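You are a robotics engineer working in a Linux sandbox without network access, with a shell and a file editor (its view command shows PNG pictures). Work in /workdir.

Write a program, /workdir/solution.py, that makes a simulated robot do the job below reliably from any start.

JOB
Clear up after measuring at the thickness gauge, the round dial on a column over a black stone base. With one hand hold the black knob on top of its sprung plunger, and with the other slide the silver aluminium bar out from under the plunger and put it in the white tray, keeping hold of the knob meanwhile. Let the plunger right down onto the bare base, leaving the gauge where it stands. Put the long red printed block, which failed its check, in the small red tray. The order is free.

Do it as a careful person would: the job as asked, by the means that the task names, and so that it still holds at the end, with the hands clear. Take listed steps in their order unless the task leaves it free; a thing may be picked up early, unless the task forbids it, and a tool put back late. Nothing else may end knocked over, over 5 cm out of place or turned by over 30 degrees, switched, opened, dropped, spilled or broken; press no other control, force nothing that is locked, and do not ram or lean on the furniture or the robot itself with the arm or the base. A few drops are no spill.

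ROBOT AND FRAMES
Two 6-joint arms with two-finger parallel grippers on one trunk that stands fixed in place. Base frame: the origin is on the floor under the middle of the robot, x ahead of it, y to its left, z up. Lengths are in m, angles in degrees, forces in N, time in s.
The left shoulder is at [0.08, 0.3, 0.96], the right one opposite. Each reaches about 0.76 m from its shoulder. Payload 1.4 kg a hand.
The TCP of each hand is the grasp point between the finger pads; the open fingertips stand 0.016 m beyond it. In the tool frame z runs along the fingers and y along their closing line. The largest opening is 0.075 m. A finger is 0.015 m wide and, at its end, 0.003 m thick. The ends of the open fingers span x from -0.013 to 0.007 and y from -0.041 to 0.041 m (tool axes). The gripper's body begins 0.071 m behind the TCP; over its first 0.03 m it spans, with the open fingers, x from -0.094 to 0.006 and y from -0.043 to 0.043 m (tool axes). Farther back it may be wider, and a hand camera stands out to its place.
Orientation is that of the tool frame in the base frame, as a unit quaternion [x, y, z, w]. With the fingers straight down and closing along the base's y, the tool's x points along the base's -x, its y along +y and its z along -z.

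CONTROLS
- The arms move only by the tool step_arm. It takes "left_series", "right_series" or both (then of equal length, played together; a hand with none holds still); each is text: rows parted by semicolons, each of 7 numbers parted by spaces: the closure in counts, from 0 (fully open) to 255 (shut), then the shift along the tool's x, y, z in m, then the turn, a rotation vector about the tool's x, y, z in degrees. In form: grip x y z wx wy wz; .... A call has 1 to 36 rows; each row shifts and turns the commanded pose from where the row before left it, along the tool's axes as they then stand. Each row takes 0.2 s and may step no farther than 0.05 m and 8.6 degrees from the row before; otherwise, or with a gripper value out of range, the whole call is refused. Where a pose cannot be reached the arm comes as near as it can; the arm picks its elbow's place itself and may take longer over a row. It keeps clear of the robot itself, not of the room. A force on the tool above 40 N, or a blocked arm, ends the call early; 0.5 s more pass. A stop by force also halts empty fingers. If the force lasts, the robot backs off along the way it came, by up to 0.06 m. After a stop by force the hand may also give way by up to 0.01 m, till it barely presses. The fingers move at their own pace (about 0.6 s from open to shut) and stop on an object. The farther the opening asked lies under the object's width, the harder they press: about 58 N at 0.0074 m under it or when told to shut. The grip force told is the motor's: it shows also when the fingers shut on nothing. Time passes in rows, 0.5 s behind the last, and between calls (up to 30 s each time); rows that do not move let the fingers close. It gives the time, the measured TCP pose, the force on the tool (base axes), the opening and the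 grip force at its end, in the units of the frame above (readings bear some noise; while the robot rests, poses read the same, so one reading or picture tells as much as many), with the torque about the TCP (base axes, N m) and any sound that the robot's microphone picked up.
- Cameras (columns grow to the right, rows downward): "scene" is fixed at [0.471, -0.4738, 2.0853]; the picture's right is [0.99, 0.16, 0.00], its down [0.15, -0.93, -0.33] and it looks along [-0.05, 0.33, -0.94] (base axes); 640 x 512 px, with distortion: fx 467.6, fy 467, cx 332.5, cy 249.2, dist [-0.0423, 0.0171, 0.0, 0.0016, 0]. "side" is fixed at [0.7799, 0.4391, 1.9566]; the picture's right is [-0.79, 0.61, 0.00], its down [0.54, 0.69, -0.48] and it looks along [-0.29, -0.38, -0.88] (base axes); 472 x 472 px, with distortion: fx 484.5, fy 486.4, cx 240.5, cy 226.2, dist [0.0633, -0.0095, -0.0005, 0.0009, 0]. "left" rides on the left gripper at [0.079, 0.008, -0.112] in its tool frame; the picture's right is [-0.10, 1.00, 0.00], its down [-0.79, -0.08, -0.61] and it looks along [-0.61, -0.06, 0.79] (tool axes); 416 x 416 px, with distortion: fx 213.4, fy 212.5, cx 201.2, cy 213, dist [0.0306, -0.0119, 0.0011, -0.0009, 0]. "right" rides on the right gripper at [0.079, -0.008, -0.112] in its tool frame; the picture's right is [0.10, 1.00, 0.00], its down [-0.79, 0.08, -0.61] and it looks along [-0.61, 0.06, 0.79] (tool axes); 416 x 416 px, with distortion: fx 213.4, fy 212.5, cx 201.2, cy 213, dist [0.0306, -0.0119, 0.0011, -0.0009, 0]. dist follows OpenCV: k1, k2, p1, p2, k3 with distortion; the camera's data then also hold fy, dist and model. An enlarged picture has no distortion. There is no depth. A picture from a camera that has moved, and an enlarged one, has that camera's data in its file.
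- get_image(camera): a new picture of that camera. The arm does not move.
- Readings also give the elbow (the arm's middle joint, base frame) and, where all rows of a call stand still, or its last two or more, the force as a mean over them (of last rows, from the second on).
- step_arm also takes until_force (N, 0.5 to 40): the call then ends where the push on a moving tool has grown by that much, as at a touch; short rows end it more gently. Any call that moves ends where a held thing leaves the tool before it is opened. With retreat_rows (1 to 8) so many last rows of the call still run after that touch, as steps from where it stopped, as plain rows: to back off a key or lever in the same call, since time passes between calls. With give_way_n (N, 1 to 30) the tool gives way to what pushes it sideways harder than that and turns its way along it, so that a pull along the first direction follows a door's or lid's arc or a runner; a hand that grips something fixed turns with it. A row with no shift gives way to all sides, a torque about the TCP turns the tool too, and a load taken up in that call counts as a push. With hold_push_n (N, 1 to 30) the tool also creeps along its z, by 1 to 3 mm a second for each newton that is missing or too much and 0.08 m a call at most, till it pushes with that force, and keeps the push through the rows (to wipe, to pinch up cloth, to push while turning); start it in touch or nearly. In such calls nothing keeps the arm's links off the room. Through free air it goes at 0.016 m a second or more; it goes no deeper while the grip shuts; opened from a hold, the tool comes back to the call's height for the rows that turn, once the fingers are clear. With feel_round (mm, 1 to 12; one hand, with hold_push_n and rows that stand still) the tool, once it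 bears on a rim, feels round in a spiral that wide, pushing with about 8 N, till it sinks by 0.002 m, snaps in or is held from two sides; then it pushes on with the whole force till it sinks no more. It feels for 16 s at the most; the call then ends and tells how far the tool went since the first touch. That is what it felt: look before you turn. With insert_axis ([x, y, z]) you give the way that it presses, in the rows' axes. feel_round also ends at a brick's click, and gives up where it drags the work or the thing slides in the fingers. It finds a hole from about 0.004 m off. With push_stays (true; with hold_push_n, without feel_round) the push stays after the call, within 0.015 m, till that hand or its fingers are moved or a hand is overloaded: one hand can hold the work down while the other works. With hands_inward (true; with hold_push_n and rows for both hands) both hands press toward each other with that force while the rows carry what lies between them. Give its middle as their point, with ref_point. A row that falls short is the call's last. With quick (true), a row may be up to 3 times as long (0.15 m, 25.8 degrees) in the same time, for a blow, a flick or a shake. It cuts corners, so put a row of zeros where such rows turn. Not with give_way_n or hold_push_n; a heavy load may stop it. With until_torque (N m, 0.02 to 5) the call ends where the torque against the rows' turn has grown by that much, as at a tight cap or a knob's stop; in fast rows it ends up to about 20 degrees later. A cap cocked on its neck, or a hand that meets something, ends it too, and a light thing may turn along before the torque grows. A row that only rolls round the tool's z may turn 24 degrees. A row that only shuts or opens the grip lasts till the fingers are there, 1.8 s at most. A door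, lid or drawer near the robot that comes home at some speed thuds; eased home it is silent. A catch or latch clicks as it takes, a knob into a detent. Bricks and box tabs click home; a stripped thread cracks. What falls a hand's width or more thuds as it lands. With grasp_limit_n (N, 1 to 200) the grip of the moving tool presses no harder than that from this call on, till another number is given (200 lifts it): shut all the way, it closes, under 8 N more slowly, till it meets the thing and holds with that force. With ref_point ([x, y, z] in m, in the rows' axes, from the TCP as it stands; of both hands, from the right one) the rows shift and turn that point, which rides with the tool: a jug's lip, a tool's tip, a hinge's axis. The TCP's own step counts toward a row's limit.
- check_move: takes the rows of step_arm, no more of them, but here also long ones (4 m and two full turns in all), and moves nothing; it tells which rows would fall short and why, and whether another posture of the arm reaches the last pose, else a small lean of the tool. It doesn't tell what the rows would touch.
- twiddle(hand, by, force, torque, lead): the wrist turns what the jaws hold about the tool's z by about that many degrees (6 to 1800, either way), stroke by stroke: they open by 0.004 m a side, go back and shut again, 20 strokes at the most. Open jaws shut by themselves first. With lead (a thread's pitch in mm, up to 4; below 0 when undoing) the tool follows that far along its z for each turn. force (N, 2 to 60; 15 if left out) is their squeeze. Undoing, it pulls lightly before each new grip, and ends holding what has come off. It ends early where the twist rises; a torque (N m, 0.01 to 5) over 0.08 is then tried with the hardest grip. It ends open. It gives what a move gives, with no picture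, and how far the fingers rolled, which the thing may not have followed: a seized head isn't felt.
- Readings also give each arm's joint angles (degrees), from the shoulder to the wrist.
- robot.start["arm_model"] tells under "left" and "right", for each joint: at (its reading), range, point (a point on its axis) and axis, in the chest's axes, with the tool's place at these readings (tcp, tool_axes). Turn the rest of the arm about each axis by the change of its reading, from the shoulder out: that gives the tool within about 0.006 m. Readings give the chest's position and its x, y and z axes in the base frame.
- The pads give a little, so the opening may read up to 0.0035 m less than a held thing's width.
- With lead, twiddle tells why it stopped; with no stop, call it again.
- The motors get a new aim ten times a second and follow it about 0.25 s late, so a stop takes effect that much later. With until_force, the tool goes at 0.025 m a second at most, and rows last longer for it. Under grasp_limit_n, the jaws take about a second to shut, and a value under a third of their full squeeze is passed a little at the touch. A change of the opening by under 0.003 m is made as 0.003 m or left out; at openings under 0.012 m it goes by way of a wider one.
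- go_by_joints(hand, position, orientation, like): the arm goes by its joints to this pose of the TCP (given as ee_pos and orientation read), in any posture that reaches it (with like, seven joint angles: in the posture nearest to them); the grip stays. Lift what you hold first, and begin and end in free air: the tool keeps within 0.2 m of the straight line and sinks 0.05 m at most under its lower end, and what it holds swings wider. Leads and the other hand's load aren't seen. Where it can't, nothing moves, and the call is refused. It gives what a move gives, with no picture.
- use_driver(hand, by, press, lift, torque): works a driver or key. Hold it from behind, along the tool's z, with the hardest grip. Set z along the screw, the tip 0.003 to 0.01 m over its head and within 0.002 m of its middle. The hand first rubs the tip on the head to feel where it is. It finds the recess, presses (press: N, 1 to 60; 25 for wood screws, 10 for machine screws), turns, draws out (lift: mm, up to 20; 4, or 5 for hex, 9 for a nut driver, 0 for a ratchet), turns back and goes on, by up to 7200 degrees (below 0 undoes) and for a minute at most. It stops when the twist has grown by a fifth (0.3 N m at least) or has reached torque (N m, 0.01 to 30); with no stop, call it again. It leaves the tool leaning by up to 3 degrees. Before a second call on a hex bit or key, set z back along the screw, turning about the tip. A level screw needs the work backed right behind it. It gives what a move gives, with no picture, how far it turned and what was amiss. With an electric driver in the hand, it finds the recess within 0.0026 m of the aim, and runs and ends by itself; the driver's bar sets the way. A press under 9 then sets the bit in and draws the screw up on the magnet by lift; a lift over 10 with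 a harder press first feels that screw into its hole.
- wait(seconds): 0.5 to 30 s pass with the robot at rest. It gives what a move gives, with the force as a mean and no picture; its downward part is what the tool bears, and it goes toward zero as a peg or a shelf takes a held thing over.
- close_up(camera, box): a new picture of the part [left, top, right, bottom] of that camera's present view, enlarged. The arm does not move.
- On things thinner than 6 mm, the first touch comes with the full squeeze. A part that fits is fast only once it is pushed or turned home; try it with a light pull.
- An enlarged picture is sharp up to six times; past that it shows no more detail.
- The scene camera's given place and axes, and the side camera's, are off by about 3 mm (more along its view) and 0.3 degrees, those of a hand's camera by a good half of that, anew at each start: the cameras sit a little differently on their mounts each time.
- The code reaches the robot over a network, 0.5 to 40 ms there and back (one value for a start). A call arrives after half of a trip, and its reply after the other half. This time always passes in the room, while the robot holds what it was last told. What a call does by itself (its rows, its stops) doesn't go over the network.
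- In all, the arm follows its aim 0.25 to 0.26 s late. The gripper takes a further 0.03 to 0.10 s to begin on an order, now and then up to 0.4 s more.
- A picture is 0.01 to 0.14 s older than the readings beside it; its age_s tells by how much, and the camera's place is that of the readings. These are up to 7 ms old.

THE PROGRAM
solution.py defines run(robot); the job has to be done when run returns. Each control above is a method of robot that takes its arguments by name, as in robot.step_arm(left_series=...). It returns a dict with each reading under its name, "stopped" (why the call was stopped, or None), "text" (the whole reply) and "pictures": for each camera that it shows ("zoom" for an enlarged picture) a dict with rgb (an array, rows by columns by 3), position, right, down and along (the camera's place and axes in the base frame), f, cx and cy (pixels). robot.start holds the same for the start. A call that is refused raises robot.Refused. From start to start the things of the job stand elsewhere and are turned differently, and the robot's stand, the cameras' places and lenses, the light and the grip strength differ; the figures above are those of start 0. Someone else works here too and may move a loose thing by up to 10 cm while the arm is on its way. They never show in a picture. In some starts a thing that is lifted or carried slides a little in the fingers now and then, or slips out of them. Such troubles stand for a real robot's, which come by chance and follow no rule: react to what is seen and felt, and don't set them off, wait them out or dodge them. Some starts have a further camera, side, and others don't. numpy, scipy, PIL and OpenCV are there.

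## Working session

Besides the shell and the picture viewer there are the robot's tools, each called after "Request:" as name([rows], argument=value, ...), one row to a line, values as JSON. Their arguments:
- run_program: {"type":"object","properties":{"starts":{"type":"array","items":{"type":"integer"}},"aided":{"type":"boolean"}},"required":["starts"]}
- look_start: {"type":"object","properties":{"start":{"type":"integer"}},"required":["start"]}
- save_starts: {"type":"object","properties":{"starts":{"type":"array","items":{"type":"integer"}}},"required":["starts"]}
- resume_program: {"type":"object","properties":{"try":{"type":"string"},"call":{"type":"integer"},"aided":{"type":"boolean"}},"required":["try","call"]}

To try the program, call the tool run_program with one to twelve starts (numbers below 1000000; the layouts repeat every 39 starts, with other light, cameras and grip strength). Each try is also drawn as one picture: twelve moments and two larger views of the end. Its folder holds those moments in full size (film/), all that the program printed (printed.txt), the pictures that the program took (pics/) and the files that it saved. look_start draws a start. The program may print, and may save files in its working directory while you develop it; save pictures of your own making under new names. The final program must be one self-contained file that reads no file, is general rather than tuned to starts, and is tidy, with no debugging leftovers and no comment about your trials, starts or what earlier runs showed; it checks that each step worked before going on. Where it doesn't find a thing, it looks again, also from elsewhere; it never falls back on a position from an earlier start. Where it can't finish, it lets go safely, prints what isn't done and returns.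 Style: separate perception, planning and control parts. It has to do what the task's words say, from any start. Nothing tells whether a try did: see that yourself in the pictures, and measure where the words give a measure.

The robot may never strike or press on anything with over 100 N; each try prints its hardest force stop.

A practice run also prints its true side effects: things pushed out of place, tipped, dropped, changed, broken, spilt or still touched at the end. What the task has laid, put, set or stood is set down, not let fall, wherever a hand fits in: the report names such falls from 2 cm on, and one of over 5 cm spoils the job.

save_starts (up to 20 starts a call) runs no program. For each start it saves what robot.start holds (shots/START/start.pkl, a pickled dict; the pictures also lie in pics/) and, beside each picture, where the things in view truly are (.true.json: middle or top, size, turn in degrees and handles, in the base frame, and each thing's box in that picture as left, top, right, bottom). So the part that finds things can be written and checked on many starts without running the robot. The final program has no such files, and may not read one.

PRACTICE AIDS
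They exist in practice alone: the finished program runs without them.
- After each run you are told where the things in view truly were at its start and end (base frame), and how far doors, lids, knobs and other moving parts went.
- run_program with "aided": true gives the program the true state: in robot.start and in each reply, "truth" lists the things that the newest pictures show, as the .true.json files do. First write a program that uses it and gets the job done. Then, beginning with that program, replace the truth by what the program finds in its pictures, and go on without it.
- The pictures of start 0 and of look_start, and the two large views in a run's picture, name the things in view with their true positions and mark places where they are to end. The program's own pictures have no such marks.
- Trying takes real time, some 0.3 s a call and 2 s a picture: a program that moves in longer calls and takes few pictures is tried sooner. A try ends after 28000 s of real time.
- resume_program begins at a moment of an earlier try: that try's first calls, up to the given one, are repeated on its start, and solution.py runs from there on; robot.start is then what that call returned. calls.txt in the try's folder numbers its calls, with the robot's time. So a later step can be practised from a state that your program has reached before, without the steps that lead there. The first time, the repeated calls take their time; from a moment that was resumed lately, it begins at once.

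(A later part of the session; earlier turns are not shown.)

```bash
cd /workdir/dev; wc -l src/*.py; cat src/60_job.py
```

```text
   381 src/10_geometry.py
   144 src/15_arm.py
   242 src/20_picture.py
   135 src/25_search.py
   311 src/30_eyes.py
   185 src/40_paths.py
   420 src/45_plans.py
   179 src/50_control.py
   657 src/60_job.py
  2654 total
# ======================================================================================
# Control: the skills
# ======================================================================================

FIRM_GRIP, LIGHT_GRIP = 40, 20     # N


class Worker:
    """What one hand can do with the help of the eyes."""

    def __init__(self, hand, eyes):
        self.hand, self.eyes = hand, eyes
        self.width = None          # of what it holds
        self.knob = None           # while it holds the knob: its pose with the plunger right down
        self.baffled = False       # whether its last look found nothing

    # ---- getting about

    def space(self, *ignored):
        return Space(self.eyes.others(*ignored), self.eyes.bench, self.eyes.rig.other(self.hand).spheres())

    def travel(self, q):
        """Goes to a posture clear of everything; with a load, as low as it can."""
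        hand = self.hand
        if joint_room(q) < 0:
            raise Setback(f"the {hand.side} arm does not reach that far")
        way = (hand.arm, hand.joints, q, hand.shape(), self.space())
        if hand.load:
            hand.move(low_path(*way) or find_path(*way, 0.012) or any_path(*way), CARRY)
            self.check_load()
        else:
            hand.move(any_path(*way), TRAVEL)

    def withdraw(self):
        hand, space = self.hand, self.space()
        if space.clearance(hand.arm, hand.joints, hand.shape()) < (0.008 if hand.load else 0.02):
            hand.move(way_out(hand.arm, hand.joints, hand.shape(), space), SLOW)

    def depart(self, shift):
        """Glides away from a place by a shift or, if the arm cannot, by some other way out."""
        hand = self.hand
        path = straight_path(hand.arm, hand.joints, shifted(hand.pose, shift))
        hand.move(path or way_out(hand.arm, hand.joints, hand.shape(), self.space()), SLOW)

    def park(self, swing=-30):
        self.withdraw()
        self.travel(at_rest(swing))

    # ---- looking

    def locate(self, kind):
        """Finds a thing from above; if need be with the arm out of the way, or with the hand's
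        own camera."""
        if self.eyes.confirm(kind):
            return
        if self.hand.load:
            self.eyes.rig.wait(1.5)
            if self.eyes.find(kind):
                return
            self.stop_over(None)
        for swing in (0, -40, 25):
            self.park(swing)
            if self.eyes.find(kind) or self.eyes.search(kind, self.hand.side):
                return
        raise Setback(f"the {kind.name} is not to be seen")

    def inspect(self, kind):
        """Looks from close by for a thing that may have fallen, or been knocked aside."""
        eyes, point = self.eyes, self.eyes[kind].middle
        near = [other for other in eyes.others(PLUNGER, BLOCK, BAR) if other.distance(point[None])[0] < 0.06]
        self.hand.open()
        self.travel(viewpoint(self.hand.arm, point, self.hand.arm.heading_to(point), 75, self.space()))
        for other in near:
            eyes.look(self.hand, other, spread=0.003)
        return eyes.look_round(self.hand, kind, 0.021, SURE) or eyes.look_round(self.hand, kind, 0.054, SURE)

    def trace(self, kind):
        """Finds the block or the bar, which may lie on or in another thing, or lean against it."""
        eyes = self.eyes
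        if eyes.knows(kind) and not eyes.trusts(kind) and self.inspect(kind):
            return
        if not (eyes.trusts(kind) and eyes.bearers(kind)):
            self.locate(kind)
            if eyes.bearers(kind) and not self.inspect(kind):
                raise Setback(f"the {kind.name} is not to be made out")

    def look(self, *kinds, spread=0.002):
        """Gives those of the things that the hand's camera finds; the first has to be among them.
        If one look after another fails, it is the calibration that has been led astray."""
        seen = self.eyes.look(self.hand, *kinds, spread=spread)
        if not seen:
            if self.baffled:
                self.hand.calibration.unlearn()
            self.eyes.rig.wait(2)
            seen = self.eyes.look(self.hand, *kinds, spread=spread + 0.003)
        self.baffled = not seen
        if not seen:
            self.eyes.doubt(kinds[0])
            raise Setback(f"the {kinds[0].name} is not where it was")
        return seen

    def view(self, point, heading, pitch, *kinds, spread=0.003):
        """Looks at things from a distance."""
        self.travel(viewpoint(self.hand.arm, point, heading, pitch, self.space()))
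        return self.look(*kinds, spread=spread)

    def align(self, wanted, tolerances, *kinds):
        """Looks and corrects until the hand is seen to be at the pose that wanted() gives."""
        hand = self.hand
        for _ in range(6):
            goal = wanted()
            weights = strictness(goal, *tolerances)
            if max(np.divide(apart(hand.pose, goal), (CREEP, 3))) > 1:
                hand.creep(goal, weights, 0)
            hand.settle(goal, 1.3 * weights)
            self.look(*kinds, spread=0.001)
            if hand.miss(wanted(), weights) <= 1:
                return
        if hand.miss(wanted(), weights) > 2:
            raise Setback(f"the {hand.side} hand does not line up with the {kinds[0].name}")

    def descend(self, corners, tolerances, near_enough):
        """Creeps down through some poses. Where the hand stays above its way, it ends over the
        last pose if it is near enough to that, and else goes back up."""
        hand, corners, sag = self.hand, [self.hand.pose, *corners], self.hand.sag
        stops = [between(a, b, share) for a, b in zip(corners, corners[1:])
                 for share in np.linspace(0, 1, max(round(apart(a, b)[0] / CREEP), 1) + 1)[1:]]
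        end = stops[-1]
        for stop in stops:
            hand.creep(stop, strictness(stop, *tolerances, 0.003), 1)
            if hand.pose[2, 3] > stop[2, 3] + 0.005:
                hand.relax(sag)
                if hand.pose[2, 3] > end[2, 3] + near_enough:
                    hand.glide(corners[0])
                    raise Setback(f"something is in the way of the {hand.side} hand")
                end = shifted(end, (hand.pose[2, 3] - end[2, 3]) * Z)
                break
        hand.settle(end, strictness(end, *tolerances, 0.003), 1)

    # ---- picking and placing

    def take(self, kind, grasp, force=FIRM_GRIP):
        hand = self.hand
        hand.shut(force)
        if not hand.grips(grasp.width):
            self.eyes.doubt(kind)
            raise Setback(f"the {kind.name} is not squarely between the fingers")
        hand.load, self.width = gripped(self.eyes[kind], hand.pose, grasp), grasp.width
        self.eyes.forget(kind)

    def check_load(self):
        if not self.hand.grips(self.width):
            raise Setback(f"the {self.hand.load.name} has slipped out of the fingers")

    def fallen(self):
        """The load as it comes to lie if it leaves the fingers now."""
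        held = self.hand.held
        return held.resting() if len(held.walls) else next(resting_places(held, self.eyes.others(held), 0))

    def let_go(self, room):
        self.check_load()
        self.eyes.keep(self.fallen())
        self.hand.open(self.width + room)

    def reach_down(self, grasp, *scene):
        """Brings the open fingers down round the last of these things, which lies in the first."""
        hand, eyes, kind = self.hand, self.eyes, scene[-1]
        above = GRIP_DEPTH + HOVER + max(BENCH + brim(scene[0]) - apply(eyes[kind].pose, eyes[kind].size * Z)[2], 0)
        across = np.clip((grasp.opening - grasp.width) / 6, 0.0008, 0.002)

        def over(height):
            T = eyes[kind].pose @ grasp.tool
            return shifted(T, height * (Z - T[2, 1] * T[:3, 1]))

        hand.open(grasp.opening)
        self.travel(hand.arm.joints(over(above + HOVER / 2)))
        self.look(*scene)
        self.align(lambda: over(above), (0.003, across, 0.003), *scene)
        self.descend([over(0)], (0.003, 1.5 * across), 0.006)

    def pick(self, kind, tray):
        """Takes a lying thing, in a way that serves for the tray."""
        hand, eyes = self.hand, self.eyes

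        def choose(near=None):
            grasp = choose_grasp(hand.arm, eyes[kind], eyes[tray], self.space(kind), near)
            if grasp is None:
                raise OutOfReach(f"the {kind.name} or the {tray.name} is out of reach")
            return grasp

        scene = eyes.bearers(kind) + [kind]
        if scene[0].name != tray.name:
            self.locate(tray)
        first = choose()
        hand.open()
        if kind not in self.view(eyes[kind].middle, *heading_and_pitch(eyes[kind].pose @ first.tool), *scene):
            eyes.doubt(kind)
            raise Setback(f"the {kind.name} is not where it was")
        if scene[0].name != tray.name and not eyes.confirm(tray):
            raise Setback(f"the {tray.name} is not where it was")
        grasp = choose(near=eyes[kind].pose @ first.tool)
        self.reach_down(grasp, *scene)
        self.take(kind, grasp)
        if scene[0].name == GAUGE.name:
            self.withdraw()
        else:
            self.depart((brim(scene[0]) + 0.008) * Z)

    def carry_over(self, tray, T):
        """Brings the load over a tray; if that has gone, the hand goes back to clear the view."""
        hand, start = self.hand, self.hand.pose
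        self.travel(hand.arm.joints(T))
        try:
            self.look(tray, spread=0.003)
        except Setback:
            self.travel(hand.arm.joints(shifted(start, max(T[2, 3] - start[2, 3], 0) * Z)))
            raise

    def lay(self, tray):
        """Lays the load in a tray; False if it is not held in a way that serves for that."""
        hand, eyes, kind = self.hand, self.eyes, self.hand.load

        def plan(near=None):
            berth, cost = placement(hand.arm, hand.load, self.width, eyes[tray], self.space(), near)
            return berth if cost < (AWKWARD if near is None else 2 * AWKWARD) else None

        def tool(load_pose, height=0.0):
            return shifted(eyes[tray].pose @ load_pose @ inverse(hand.load.pose), height * Z)

        berth = plan()
        if berth:
            self.carry_over(tray, tool(berth.entry, 1.6 * HOVER))
            berth = plan(near=tool(berth.release))
        if berth is None:
            return False
        self.align(lambda: tool(berth.entry, HOVER), (*berth.tolerance, 0.003), tray)
        self.check_load()
        self.descend([tool(berth.entry), tool(berth.release)], 1.3 * np.array(berth.tolerance), 0.01)
        self.let_go(EASE_OFF if berth.snug else LET_GO)
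        eyes.doubt(kind)
        self.rise_from(tray)
        return True

    def rise_from(self, tray):
        hand = self.hand
        hand.creep(shifted(hand.pose, 0.012 * Z), strictness(hand.pose, 0.003, 0.002, 0.005), 0)
        self.depart((BENCH + tray.size[2] + 0.025 - hand.pose[2, 3]) * Z)

    def stop_over(self, tray):
        """Sets the load down on the bench; given a tray, so that it can be taken anew for that."""
        hand = self.hand
        T, _ = stopover(hand.arm, hand.load, tray and self.eyes[tray], self.space(), hand.held.middle)
        if T is None:
            raise OutOfReach(f"there is no good place for the {hand.load.name}")
        self.travel(hand.arm.joints(shifted(T, 0.025 * Z)))
        hand.creep(shifted(T, -0.003 * Z), strictness(T, 0.004, 0.004, 0.003), 1)
        self.let_go(0.02)
        self.withdraw()

    def put(self, kind, tray):
        """One go at getting a thing into a tray, from wherever it is now."""
        hand, eyes, stopovers = self.hand, self.eyes, 0
        for _ in range(4):
            if hand.load:
                self.locate(tray)
            else:
                self.trace(kind)
                if eyes.knows(tray) and lies_in(eyes[kind], eyes[tray]):
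                    return
                self.pick(kind, tray)
            if self.lay(tray):
                self.look(tray, spread=0.003)
                if eyes.look_round(hand, kind, 0.021, CERTAIN) and lies_in(eyes[kind], eyes[tray]):
                    return
                eyes.doubt(kind)
            elif stopovers < 2:
                self.stop_over(tray)
                stopovers += 1
            else:
                raise OutOfReach(f"the {tray.name} is too far off")
        raise Setback(f"the {kind.name} does not lie in the {tray.name}")

    def lift_tray_to(self, T):
        """Carries the tray, level, to over a pose of the tool."""
        hand, arm = self.hand, self.hand.arm
        ends = [arm.joints(shifted(end, TRAY_LIFT * Z)) for end in (hand.pose, T)]
        path = level_path(arm, *ends, hand.shape(), self.space())
        hand.move(path and [hand.joints, *path], CARRY)
        self.check_load()

    def move_tray(self, tray, offset):
        """Pinches a wall of a tray and slides it to a pose, given in the frame of its home; round
        what is in the way, it is carried."""
        hand, eyes = self.hand, self.eyes

        def goal():
            return eyes.homes.get(tray.name, eyes[tray].pose) @ offset

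        def choose():
            grasp, _ = wall_grasp(hand.arm, eyes[tray], goal(), self.space(tray))
            if grasp is None:
                raise Setback(f"the {tray.name} is out of reach")
            return grasp

        heading, pitch = heading_and_pitch(eyes[tray].pose @ choose().tool)
        hand.open()
        self.withdraw()
        self.view(eyes[tray].middle, heading, pitch, tray)
        grasp = choose()
        self.reach_down(grasp, tray)
        stood = eyes[tray]
        contents = [thing for thing in eyes.others(tray) if is_over(thing, stood)]
        eyes.homes.setdefault(tray.name, stood.pose)
        place = eyes.homes[tray.name] @ offset
        lifted = needs_lifting(stood, place, self.space(tray))
        self.take(tray, grasp, FIRM_GRIP if lifted else LIGHT_GRIP)
        try:
            eyes.forget(*contents)
            T = shifted(place @ inverse(hand.held.pose) @ hand.pose, 0.001 * Z)
            if lifted:
                self.lift_tray_to(T)
            hand.creep(T, strictness(T, 0.003, 0.003, 0.002), 3)
        finally:
            eyes.keep(self.fallen())
            eyes.keep(*(thing.at(eyes[tray].pose @ inverse(stood.pose) @ thing.pose) for thing in contents))
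            hand.open(WALL_GAP - 0.008)
        self.rise_from(tray)
        self.look(tray, spread=0.004)
        if max(np.divide(apart(eyes[tray].pose, place), (0.015, 10))) > 1:
            raise Setback(f"the {tray.name} has not come along")

    # ---- the knob

    def choose_grip(self):
        grip, _ = knob_grasp(self.hand.arm, self.eyes[PLUNGER], self.space(PLUNGER))
        if grip is None:
            raise Setback("the knob is out of reach")
        return grip

    def spheres_at_knob(self):
        return self.hand.arm.spheres(self.hand.arm.joints(self.choose_grip()), hand_spheres(KNOB_WIDTH))

    def hold_knob(self):
        hand, eyes, grip = self.hand, self.eyes, self.choose_grip()

        def knob(back=0.0):
            T, _ = knob_pose(hand.arm, eyes[PLUNGER], grip[:3, :3])
            if T is None:
                raise Setback("the knob is out of reach")
            return shifted(T, -back * T[:3, 2])

        hand.open()
        self.withdraw()
        self.view(eyes[GAUGE].middle + 0.02 * Z, heading_and_pitch(grip)[0], 42, *eyes.gauge_parts())
        self.travel(hand.arm.joints(knob(0.045)))
        self.look(GAUGE, PLUNGER)
        hand.glide(knob())
        self.look(GAUGE, PLUNGER)
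        self.align(knob, (0.003, 0.001, 0.002), GAUGE, PLUNGER)
        if apply(inverse(hand.pose) @ eyes[PLUNGER].pose, KNOB_HEIGHT * Z)[2] > KNOB_REACH:
            raise Setback("the fingertips do not get round the knob")
        hand.shut(LIGHT_GRIP)
        if not hand.grips(KNOB_WIDTH):
            raise Setback("the knob is not between the fingers")
        self.knob = shifted(hand.pose, (BENCH + STONE - eyes[PLUNGER].pose[2, 3]) * Z)

    def move_plunger(self, height):
        """Moves the plunger's foot toward a height over the base; gives the height that it got to."""
        hand, goal = self.hand, shifted(self.knob, height * Z)
        self.check_knob()
        hand.creep(goal, strictness(goal, 0.002, 0.0015, 0.002), 3)
        self.check_knob()
        reached = hand.pose[2, 3] - self.knob[2, 3]
        self.eyes.keep(plunger_on(self.eyes[GAUGE].pose, reached))
        return reached

    def check_knob(self):
        if not self.hand.grips(KNOB_WIDTH):
            raise Setback("the knob has slipped out of the fingers")

    def plunger_rest(self):
        """The height over the base of what lies under the plunger."""
        under = apply(self.eyes[GAUGE].pose, [(PLUNGER_X, 0, STONE + 0.01)])
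        return BAR.size[2] if self.eyes.knows(BAR) and self.eyes[BAR].distance(under)[0] < 0.003 else 0.0

    def lower_plunger(self):
        """Lowers the plunger until it bears on what is under it, lets go, and gives the height
        that it is then seen at."""
        rest = self.plunger_rest()
        for beyond in (0.005, 0.01):
            if self.move_plunger(rest - beyond) > rest - beyond + 0.0025:
                break
        self.leave_knob()
        self.look(GAUGE, PLUNGER, spread=0.003)
        return self.eyes[PLUNGER].pose[2, 3] - BENCH - STONE

    def leave_knob(self):
        self.hand.open()
        self.knob = None
        self.eyes.keep(plunger_on(self.eyes[GAUGE].pose, self.plunger_rest()))
        self.depart(-0.05 * self.hand.pose[:3, 2])

    # ---- the bar on the gauge

    def choose_end(self):
        grasp, _ = end_grasp(self.hand.arm, self.eyes[BAR], self.eyes[GAUGE], self.space(BAR))
        if grasp is None:
            raise Setback("the bar is out of reach")
        return grasp

    def reach_for_bar(self):
        """Brings the open fingers round the end of the bar; gives the grasp."""
        hand, eyes = self.hand, self.eyes
        T = eyes[BAR].pose @ self.choose_end().tool
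        hand.open()
        self.view(T[:3, 3], *heading_and_pitch(T), GAUGE, BAR, PLUNGER)
        grasp = self.choose_end()
        hand.open(grasp.opening)
        self.travel(hand.arm.joints(shifted(backed(eyes[BAR].pose @ grasp.tool, 0.035), 0.008 * Z)))
        return self.close_in()

    def close_in(self):
        hand, eyes = self.hand, self.eyes
        self.look(GAUGE, BAR, PLUNGER)
        grasp = self.choose_end()
        if grasp.opening > hand.opening + 0.003:
            hand.open(grasp.opening)
        self.align(lambda: eyes[BAR].pose @ grasp.tool, (0.002, 0.0015, 0.002), GAUGE, BAR, PLUNGER)
        return grasp

    def take_end(self, grasp):
        """Turns the bar into line with the open fingers, takes it and sees how it sits in them."""
        hand, eyes = self.hand, self.eyes
        T, bar = swept(hand.arm, eyes[BAR], hand.pose)
        if bar is not eyes[BAR]:
            eyes.keep(bar)
            hand.creep(T, strictness(T, 0.002, 0.003, 0.002), 2)
        self.take(BAR, grasp)
        eyes.look(hand, GAUGE, PLUNGER)

    def slide_bar_out(self, grasp):
        """Draws the bar as far as the base bears it, takes it anew nearer to its middle and draws
        it clear of the plunger."""
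        hand, eyes = self.hand, self.eyes
        self.take_end(grasp)
        shift = last_rest(hand.held, eyes[GAUGE], np.cross(Z, hand.pose[:3, 1]))
        if shift is not None:
            hand.creep(shifted(hand.pose, shift + 0.002 * Z), strictness(hand.pose, 0.003, 0.002, 0.002), 2)
            self.let_go(0.02)
            self.take_end(self.close_in())
        start, back = hand.pose, np.cross(Z, hand.pose[:3, 1])
        way = max(((eyes[PLUNGER].middle - hand.held.corners()) @ back).max(), 0) + 0.016
        hand.creep(shifted(start, way * back + 0.004 * Z), strictness(start, 0.003, 0.002, 0.002), 0)
        self.depart(0.024 * back + 0.012 * Z)

    # ---- after a setback

    def recover(self):
        """Opens fingers that have lost what they held, and gets clear of things."""
        hand = self.hand
        if self.knob is not None:
            if not hand.grips(KNOB_WIDTH):
                self.leave_knob()
            return
        if hand.closure == 255 and not (hand.load and hand.grips(self.width)):
            if hand.load:
                self.eyes.keep(self.fallen())
                self.eyes.doubt(hand.load)
            hand.open(hand.opening + 0.025)
        self.withdraw()

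    def stand_down(self):
        """Gently gives up whatever the hand still holds."""
        if self.knob is not None:
            self.lower_plunger()
        elif self.hand.load:
            self.stop_over(None)


# ======================================================================================
# The job
# ======================================================================================

class Job:
    def __init__(self, robot):
        self.rig = Rig(robot)
        self.eyes = Eyes(self.rig)
        self.workers = [Worker(hand, self.eyes) for hand in self.rig.hands.values()]

    def persist(self, step, *arguments, tries=5):
        """Carries out a step, anew after each setback. Gives the last setback if all tries fail."""
        for _ in range(tries):
            try:
                step(*arguments)
                return None
            except Setback as setback:
                reason = setback
            for worker in self.workers:
                with contextlib.suppress(Setback):
                    worker.recover()
        return reason

    def nearest(self, *kinds):
        """The worker that has the shortest reach to all of these things."""
        places = [self.eyes[kind].middle for kind in kinds if self.eyes.knows(kind)]
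        return min(self.workers, key=lambda worker: max(
            (np.linalg.norm(place - worker.hand.arm.root) for place in places), default=0))

    def survey(self):
        """Draws the arms back and finds the gauge, and with it the bench; notes the other things."""
        for hand in self.rig.hands.values():
            hand.move([hand.joints, at_rest(hand.joints[0])], TRAVEL)
        self.workers[-1].locate(GAUGE)
        self.eyes.bench = self.eyes[GAUGE].pose @ pose(place=-GAUGE.size[0] / 2 * X)
        for kind in (RED_TRAY, BLOCK, WHITE_TRAY):
            self.eyes.find(kind)

    def mover(self, tray, goal):
        """The free worker for which it is easiest to move a tray to a pose, and the cost."""
        free = [worker for worker in self.workers if worker.knob is None]
        return cheapest([(0, worker) for worker in free],
                        lambda worker: wall_grasp(worker.hand.arm, self.eyes[tray], goal, worker.space(tray))[1])

    def bring(self, tray, goal):
        worker, _ = self.mover(tray, goal)
        if worker is None:
            raise Setback(f"the {tray.name} is out of reach")
        worker.move_tray(tray, inverse(self.eyes.homes.get(tray.name, self.eyes[tray].pose)) @ goal)
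        worker.park()

    def fetch(self, tray, arm, loads, space, hindrance=lambda tray: 0):
        """Has a tray brought to where an arm can lay one of the loads in it."""
        home = self.eyes.homes.get(tray.name, self.eyes[tray].pose)
        for places in (near_places, far_places):
            options = serving(places, arm, self.eyes[tray], home, loads, space)
            goal, _ = cheapest(options, lambda T: hindrance(tray.at(T)) + self.mover(tray, T)[1] / 4, 1.5)
            if goal is not None:
                return self.bring(tray, goal)
        raise Setback(f"the {tray.name} cannot be brought within reach")

    def stow(self, worker, kind, tray):
        """One go at getting a thing into its tray, which is brought nearer if it has to be."""
        try:
            worker.put(kind, tray)
        except OutOfReach:
            worker.stand_down()
            loads = sorted(grasps(worker.hand.arm, self.eyes[kind], worker.space(kind)), key=lambda way: way[0])
            if not loads:
                raise Setback(f"the {kind.name} is out of reach") from None
            self.fetch(tray, worker.hand.arm, loads[:24], worker.space(tray))
            worker.put(kind, tray)

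    def clear_block(self):
        busy = [worker for worker in self.workers if worker.hand.load]
        self.stow(busy[0] if busy else self.nearest(BLOCK, RED_TRAY), BLOCK, RED_TRAY)

    def ready_tray(self, holder, puller):
        """Sees to it that the bar, as it comes off the gauge, can be laid in the white tray, past
        the arm that holds the knob."""
        arm, eyes = puller.hand.arm, self.eyes
        tray, rest = eyes[WHITE_TRAY], Space(eyes.others(BAR, WHITE_TRAY), eyes.bench, holder.spheres_at_knob())

        def drawing(tray):
            return extraction(arm, eyes[BAR], eyes[GAUGE], rest.including(tray))

        cost, grasp, load = drawing(tray)
        farther = tray.at(shifted(tray.pose, 0.012 * turn(Z, arm.heading_to(tray.middle))[:, 0]))
        if grasp and placement(arm, load, grasp.width, farther, rest.including(farther))[1] > HANDY:
            self.fetch(WHITE_TRAY, arm, [(0, grasp, load)], rest, lambda tray: drawing(tray)[0] - cost)

    def put_back(self, tray):
        """Brings a tray back to where it stood, unless it is near enough to that."""
        home = self.eyes.homes.get(tray.name)
        if home is not None and not in_place(self.eyes[tray].pose, home):
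            for worker in self.workers:
                worker.park()
            worker = self.nearest(tray)
            worker.locate(tray)
            options = home_places(worker.hand.arm, self.eyes[tray], home, worker.space(tray))
            goal, _ = cheapest(options, lambda T: self.mover(tray, T)[1], 1.5)
            self.bring(tray, home if goal is None else goal)

    def cast(self):
        """Who holds the knob, and who takes the bar."""
        def cost(pair):
            holder, puller = pair
            return (knob_grasp(holder.hand.arm, self.eyes[PLUNGER], holder.space(PLUNGER))[1]
                    + AWKWARD * (puller is not self.nearest(WHITE_TRAY))
                    + end_grasp(puller.hand.arm, self.eyes[BAR], self.eyes[GAUGE], puller.space(BAR))[1])

        pair, _ = cheapest([(0, pair) for pair in itertools.permutations(self.workers)], cost)
        if pair is None:
            raise Setback("the hands cannot reach both the knob and the bar")
        return pair

    def clear_gauge(self, holder, puller):
        """One go at getting the bar into its tray while the knob is held."""
        eyes = self.eyes
        if holder.knob is None:
            if not puller.hand.load:
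                puller.park()
            puller.locate(WHITE_TRAY)
            if holder.plunger_rest():
                holder.locate(GAUGE)
                self.ready_tray(holder, puller)
            holder.hold_knob()
        if not puller.hand.load:
            puller.trace(BAR)
        if BAR in eyes.gauge_parts():
            grasp = puller.reach_for_bar()
            if holder.move_plunger(BAR.size[2] + KNOB_LIFT) < BAR.size[2] + KNOB_LIFT / 3:
                raise Setback("the plunger does not come up")
            puller.slide_bar_out(grasp)
        self.stow(puller, BAR, WHITE_TRAY)

    def finish_gauge(self, holder):
        if holder.knob is None:
            holder.hold_knob()
        if holder.lower_plunger() > 0.005:
            raise Setback("the plunger is not down on the base")

    def report(self, what, setback):
        if setback:
            print(f"Not done: {what}, because {setback}.")
        return not setback

    def release_all(self):
        for worker in sorted(self.workers, key=lambda worker: worker.knob is not None):
            self.report(f"freeing the {worker.hand.side} hand", self.persist(worker.stand_down))

    def work(self):
        if not self.report("anything", self.persist(self.survey, tries=2)):
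            return
        self.report("putting the block in the red tray", self.persist(self.clear_block, tries=10))
        self.release_all()
        try:
            holder, puller = self.cast()
        except Setback as setback:
            self.report("clearing the gauge", setback)
            return
        if self.report("putting the bar in the white tray", self.persist(self.clear_gauge, holder, puller, tries=10)):
            self.persist(puller.park)
            self.report("lowering the plunger", self.persist(self.finish_gauge, holder, tries=2))

    def run(self):
        try:
            self.work()
        finally:
            self.release_all()
            for tray in (WHITE_TRAY, RED_TRAY):
                self.report(f"putting the {tray.name} back", self.persist(self.put_back, tray, tries=3))
            for worker in self.workers:
                self.report(f"drawing back the {worker.hand.side} arm", self.persist(worker.park))


def run(robot):
    Job(robot).run()
```

```bash
cd /workdir/dev; cat src/30_eyes.py; ls ../runs | tail -30
```

```text
# ======================================================================================
# Perception: where the hands and the things truly are
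# ======================================================================================

ERROR_SPREAD = np.array([0.7, 0.7, 0.5, 3.0, 1.8, 1.8] + [0.0035] * 3 + [0.6] * 3)
ERROR_DRIFT = np.array([0.3, 0.3, 0.3, 0.8, 0.9, 0.7] + [0.0025] * 3 + [0.4] * 3)
FIRM_SEAT = np.array([0.0015, 0.0004, 0.0015, 0.5, 2, 0.5])    # play of a held thing, in the tool's axes
LOOSE_SEAT = np.array([0.008, 0.0005, 0.008, 0.7, 5, 0.7])
SLIPS = ((0, 0), (-10, 0), (10, 0), (-20, 0), (20, 0), (0, 0.018), (0, -0.018))     # its tilts and slides
SURPRISING, MOVED = 4, 0.01        # an arm seems off by so many spreads: allow that things were moved by so much
LIKELY, SURE, CERTAIN, BEYOND_DOUBT = 0.4, 0.5, 0.62, 0.78     # shares of a thing's edges that a picture bears out


class Calibration:
    """A Kalman filter over the errors of one arm, which drift as its posture changes. In the first
    posture, q, the shift of the arm makes up for what the joints' offsets do to the TCP."""

    def __init__(self, side, q):
        self.arm, self.posture = Arm(side), q
        ties = np.eye(12)
        ties[6:9, :6] = -self.slopes(q)[:3, :6]
        self.covariance = ties @ np.diag(ERROR_SPREAD ** 2) @ ties.T
        self.prior = self.arm, self.posture, self.covariance
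        self.mount = None          # correction of the camera's place, in the tool frame

    def unlearn(self):
        self.arm, self.posture, self.covariance = self.prior

    def slopes(self, q):
        """How the tool shifts and turns with each error."""
        here = self.arm.tool(q)
        others = (Arm(self.arm.side, self.arm.errors + step) for step in np.diag(0.01 * ERROR_SPREAD))
        return np.array([np.concatenate(difference(here, arm.tool(q))) for arm in others]).T / (0.01 * ERROR_SPREAD)

    def doubt(self, q):
        """Six shifts and turns by which the tool may be off in this posture."""
        travelled = np.linalg.norm(q - self.posture)
        self.covariance = self.covariance + np.diag(ERROR_DRIFT ** 2) * min(0.06 + travelled / 60, 1.5)
        self.posture, slopes = q, self.slopes(q)
        return np.linalg.cholesky(slopes @ self.covariance @ slopes.T)

    def learn(self, true_pose, doubt, remaining):
        """Takes in a measured pose of the tool, and the covariance that remains of the doubt."""
        gain = self.covariance @ self.slopes(self.posture).T @ np.linalg.inv(doubt @ doubt.T)
        for _ in range(4):
            miss = np.concatenate(difference(self.arm.tool(self.posture), true_pose))
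            self.arm = Arm(self.arm.side, self.arm.errors + gain @ miss)
        self.covariance = self.covariance - gain @ doubt @ (np.eye(6) - remaining) @ (gain @ doubt).T


def plunger_on(T, height):
    """The plunger of a gauge, with its foot at a height over the base."""
    return PLUNGER.at(T @ standing(PLUNGER_X, 0, 0, STONE + height))


def gauge_with_parts(T):
    """The gauge as after measuring: the bar lies across the base, under the plunger."""
    return [GAUGE.at(T), plunger_on(T, BAR.size[2]), BAR.at(T @ standing(PLUNGER_X + 0.003, 0, 90, STONE))]


def own_freedoms(things, spread):
    """How things may lie other than thought. The first stands on the bench; the others lie on
    or in it, and go along with it."""
    groups = []
    for k, thing in enumerate(things[1:], 1):
        along, across = thing.pose[:3, 0], thing.pose[:3, 1]
        if thing.name == "plunger":
            groups.append(Freedoms([k], thing.middle, np.r_[2 * spread * Z, 0, 0, 0]))
        elif things[0].name == "gauge" and lies_on(thing, things[0]):
            groups.append(Freedoms([k], thing.middle, [np.r_[6 * spread * along, 0, 0, 0],
                                                       np.r_[spread / 2 * across, 0, 0, 0], np.r_[0, 0, 0, 2 * Z]]))
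        else:
            groups.append(floating([k], thing.middle, 2 * spread, 1500 * spread))
    return groups + [sliding(range(len(things)), things[0].middle, spread, 500 * spread)]


def shows_through(picture, thing, trays):
    """The share of the edges of trays behind a thing that the picture shows all the same."""
    bare, behind = (Fit(picture, trays, [], front).refined(np.zeros(0), (1.5,)) for front in ([], [thing]))
    return (bare.support @ bare.seen - behind.support @ behind.seen) / (bare.seen.sum() - behind.seen.sum() + 20)


def fit_resting(picture, guesses, others):
    """The likeliest way in which a thing rests, or None; the first guess may settle it. Edges
    that the trays among the other things account for do not count."""
    trays, masked = [other for other in others if len(other.walls)], copy.deepcopy(picture)
    for column, row in Fit(picture, trays, []).linearised(np.zeros(0), 2)[0].round().astype(int).tolist():
        cv2.circle(masked.covered, (column, row), 2, 1, -1)
    fits = []
    for guess in guesses:
        level = Freedoms([0], guess.middle, np.diag([0.005, 0.005, 0.001, 0.7, 0.7, 5]))
        fit = likeliest(masked, [guess], level if guess.level else floating([0], guess.middle, 0.003, 4), others)
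        found = fit.things[0]
        if found.level == guess.level and shows_through(picture, found, trays) < SURE:
            if guess is guesses[0] and fit.support[0] - fit.clash > BEYOND_DOUBT:
                return fit
            fits.append((colour_share(picture, found), fit))
    least = max([0.5, *(share - 0.15 for share, _ in fits)])
    return max((fit for share, fit in fits if share > least), key=lambda fit: fit.evidence, default=None)


class Eyes:
    """Keeps the poses of the things, by name, and brings them up to date from pictures."""

    def __init__(self, rig):
        self.rig, self.things = rig, {}
        self.doubted = set()       # names of the things that may have gone from their poses
        self.witnesses = {}        # of each thing: the cameras that can make it out where it is
        self.homes = {}            # of the trays that have been moved: where they stood
        self.bench = None          # pose of the bench's front edge
        self.overhead = [camera for camera in ("scene", "side") if camera in rig.robot.start["pictures"]]

    def __getitem__(self, kind):
        return self.things[kind.name]

    def knows(self, kind):
        return kind.name in self.things

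    def trusts(self, kind):
        return self.knows(kind) and kind.name not in self.doubted

    def keep(self, *things):
        self.things.update({thing.name: thing for thing in things})
        self.doubted -= {thing.name for thing in things}

    def doubt(self, kind):
        self.doubted.add(kind.name)

    def forget(self, *kinds):
        for kind in kinds:
            self.things.pop(kind.name, None)

    def others(self, *kinds):
        return [thing for name, thing in self.things.items() if name not in [kind.name for kind in kinds]]

    def gauge_parts(self):
        return [GAUGE, PLUNGER] + [BAR] * (self.knows(BAR) and lies_on(self[BAR], self[GAUGE]))

    def bearers(self, kind):
        """A list of the one thing that this lies on or in, or leans against; empty on the bare bench."""
        return bearers(self[kind], self.others(kind, PLUNGER))

    def placed(self, picture, camera):
        """Puts a hand's camera where it truly is, for a picture that has it where it is read."""
        hand = self.rig.hands.get(camera)
        if hand:
            mount = pose() if hand.calibration.mount is None else hand.calibration.mount
            picture.move(hand.pose @ mount @ inverse(hand.read_pose))
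        return picture

    def frame(self, camera, points, margin):
        """The part of a camera's view that holds the points, with a margin round them."""
        whole = Picture(self.rig.robot.start["pictures"][camera])
        if camera in self.rig.hands:
            hand = self.rig.hands[camera]
            whole.move(hand.read_pose @ inverse(hand.first_pose))
        if points is None:
            return [0, 0, *whole.size.tolist()]
        uv = self.placed(whole, camera).project(points)
        span = np.ptp(uv, axis=0) + 2 * margin * whole.f / max(np.median(whole.depth(points)), 0.1)
        size = whole.size * np.clip((span / whole.size).max(), 0.2, 1)
        corner = np.clip((uv.min(0) + uv.max(0) - size) / 2, 0, whole.size - size)
        return np.concatenate([corner, corner + size]).astype(int).tolist()

    def picture(self, camera, points=None, margin=0.0):
        """A close-up of some points, or the whole view, with what the robot covers in it marked."""
        reply = self.rig.robot.close_up(camera=camera, box=self.frame(camera, points, margin))
        picture = self.placed(Picture(reply["pictures"]["zoom"]), camera)
        for side, hand in self.rig.hands.items():
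            for finger in (-1, 1):
                points = apply(hand.pose, finger_points(FINGER, hand.opening, finger))
                if (picture.depth(points) > 0.02).all():
                    picture.fill(picture.covered, points)
            body = carried(hand.pose, PALM) if side == camera else hand.spheres() + (0, 0, 0, 0.008)
            for *centre, radius in body[picture.depth(body[:, :3]) > 0.04]:
                column, row = picture.project(np.array(centre)).astype(int).tolist()
                cv2.circle(picture.covered, (column, row), int(radius * picture.f / picture.depth(centre)), 1, -1)
        picture.covered = cv2.dilate(picture.covered, np.ones((7, 7), np.uint8))
        return picture

    def blockers(self, things):
        return self.others(*things) + [hand.held for hand in self.rig.hands.values() if hand.load]

    def exposed(self, camera, thing):
        """Whether a fixed camera has a thing in view, past the robot."""
        whole, corners = Picture(self.rig.robot.start["pictures"][camera]), thing.corners()
        spheres = np.vstack([hand.spheres() for hand in self.rig.hands.values()])
        spans = np.linalg.norm(whole.project(corners)[:, None] - whole.project(spheres[:, :3]), axis=2)
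        free = (spans > (spheres[:, 3] + 0.01) * whole.f / whole.depth(spheres[:, :3])).all(1)
        return (free & whole.shows(corners)).mean() > 0.8

    def examine(self, camera, guess):
        """Fits a thing in a close-up. Gives it, back on the bench, with its parts, and how sure that is."""
        things = gauge_with_parts(guess.pose) if guess.name == GAUGE.name else [guess]
        picture = self.picture(camera, np.vstack([thing.corners() for thing in things]), 0.034)
        errors = (0.005, 2.0) if camera in self.rig.hands else (0.004, 0.15)
        freedoms = own_freedoms(things, 0.008) + [floating(range(len(things)), picture.eye, *errors)]
        fit = Fit(picture, things, freedoms, self.blockers(things)).solved()
        first = fit.things[0]
        place = picture.on_level(picture.project(first.middle), guess.middle[2])
        levelled = standing(*place[:2], yaw_of(first.pose), guess.pose[2, 3]) @ inverse(first.pose)
        sure = fit.support[0] - fit.clash - overflow(picture, first, fit.blockers)
        sure *= min(fit.seen[0] / 60, colour_share(picture, first) / 0.6, 1)
        if guess.name == BLOCK.name and sure > SURE:
            hollow = Fit(picture, [RED_TRAY.at(first.pose)], [floating([0], first.middle, 0.004, 2)]).solved()
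            sure *= hollow.support[0] < SURE
        return [thing.at(levelled @ thing.pose) for thing in fit.things], sure

    def search(self, kind, camera):
        """Looks for a thing all over the bench, where most of it would be in view."""
        picture, best, surest = self.picture(camera), None, SURE
        known = [other for other in self.others(kind, PLUNGER) if self.trusts(other)]
        for guess in (guess for shape in stances(kind) for guess in candidates(picture, shape, self.bench, 8)):
            taken = any(np.linalg.norm((guess.middle - other.middle)[:2]) < 0.03 for other in known)
            if not taken and open_share(picture, guess, known) > 0.6:
                things, sure = self.examine(camera, guess)
                if sure > surest:
                    best, surest = things, sure
                if surest > CERTAIN:
                    break
        if best:
            self.keep(*best)
            self.witnesses[kind.name] = {camera}
        return bool(best)

    def confirm(self, kind):
        """Checks from above that a thing is where it was. Unless it is in doubt, it is taken to
        have stayed while the robot hides it from its witnesses."""
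        cameras = [camera for camera in self.overhead if self.knows(kind) and self.exposed(camera, self[kind])]
        fits = {camera: self.examine(camera, self[kind]) for camera in cameras}
        sightings = {camera: things for camera, (things, sure) in fits.items() if sure > SURE}
        witnesses = self.witnesses.get(kind.name, set(self.overhead))
        if sightings:
            self.witnesses[kind.name] = witnesses.difference(cameras).union(sightings)
            things = next(iter(sightings.values()))
            if not self.trusts(kind) or apart(things[0].pose, self[kind].pose)[0] > 0.015:
                self.keep(*things)
        elif witnesses.intersection(cameras):
            self.doubt(kind)
        return self.trusts(kind)

    def find(self, kind):
        return self.confirm(kind) or any(self.search(kind, camera) for camera in self.overhead)

    def measure_mount(self, hand):
        """Finds from the open fingers how the hand's camera sits."""
        fingers = FINGERS.at(hand.pose)
        picture = self.picture(hand.side, apply(hand.pose, np.vstack([wire.points for wire in FINGERS.solids])), 0.005)
        picture.covered[:] = 0
        fit = Fit(picture, [fingers], [floating([0], picture.eye, 0.0012, 0.12)]).solved()
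        if fit.score > LIKELY:
            hand.calibration.mount = inverse(fit.things[0].pose) @ hand.pose

    def measure_load(self, hand, picture):
        """Finds how the load sits in the fingers; it may have slid or tipped in them."""
        here, held = hand.pose, hand.held
        pad, across = apply(here, PAD), here[:3, 1]
        firm, loose = (Freedoms([0], pad, np.kron(np.eye(2), here[:3, :3].T) * play[:, None])
                       for play in (FIRM_SEAT, LOOSE_SEAT))
        fit = likeliest(picture, [held], firm, self.others())
        if fit.support[0] < BEYOND_DOUBT:
            guesses = [held.at(shifted(swivel(pad, tilt, across) @ held.pose, slide * np.cross(across, Z)))
                       for tilt, slide in SLIPS]
            slipped = likeliest(picture, guesses, loose, self.others())
            if slipped.support[0] > SURE and slipped.evidence > fit.evidence + 8:
                fit = slipped
        if fit.support[0] > LIKELY:
            hand.load = held.at(inverse(here) @ fit.things[0].pose)

    def look(self, hand, *kinds, spread=0.002):
        """Measures with the hand's camera where the hand truly is beside these things, how they
        lie, and how its load sits. Gives those of them that the picture bears out."""
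        if hand.calibration.mount is None and hand.opening > OPEN - 0.001:
            self.measure_mount(hand)
        things, load = [self[kind] for kind in kinds], [hand.held] if hand.load else []
        here, doubt = hand.pose, hand.calibration.doubt(hand.joints)
        errors = Freedoms(range(len(things)), here[:3, 3], doubt.T)
        margin = 0.01 + 2 * np.linalg.norm(doubt[:3], axis=1).max()
        picture = self.picture(hand.side, np.vstack([thing.corners() for thing in things + load]), margin)
        if load:
            self.measure_load(hand, picture)
        for play in (spread, MOVED):
            fit = Fit(picture, things, own_freedoms(things, play) + [errors], self.blockers(things)).solved()
            if fit.support[0] < LIKELY or np.linalg.norm(fit.amounts[-6:]) < SURPRISING:
                break
        least = SURE if kinds[0].name in (BLOCK.name, BAR.name) else LIKELY
        least += overflow(picture, fit.things[0], fit.blockers)
        if fit.seen[0] < 30 or fit.support[0] < least or colour_share(picture, fit.things[0], load) < 0.5:
            return []
        error = errors.motion(fit.amounts[-6:])
        hand.calibration.learn(inverse(error) @ here, doubt, np.linalg.inv(fit.certainty)[-6:, -6:])
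        seen = [k for k in range(len(things)) if fit.support[k] > LIKELY]
        self.keep(*(fit.things[k].at(inverse(error) @ fit.things[k].pose) for k in seen))
        return [kinds[k] for k in seen]

    def look_round(self, hand, kind, reach, least):
        """Whether the hand's camera finds a thing at rest within reach of its pose. On the bare
        bench it has to be certain; on or in another thing, it has to have the least support."""
        others = self.others(kind)
        guesses = list(resting_places(self[kind], others, reach))
        picture = self.picture(hand.side, np.vstack([guess.corners() for guess in guesses]), 0.005)
        fit = fit_resting(picture, guesses, others)
        if fit and fit.evidence > 15:
            found = fit.things[0].resting(fit.start[0].pose[2, 3]) if fit.things[0].level else fit.things[0]
            if fit.support[0] > (least if bearers(found, others) else CERTAIN):
                self.keep(found)
                return True
        self.doubt(kind)
        return False


032_start595
033_start556
033_start634
034_start556
035_start589
035_start592
035_start615
035_start617
035_start673
035_start712
036_start809
036_start810
036_start811
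036_start812
036_start813
036_start814
036_start815
036_start816
036_start817
036_start818
037_start819
037_start820
037_start821
037_start822
037_start823
037_start824
037_start825
037_start826
037_start827
037_start828
```

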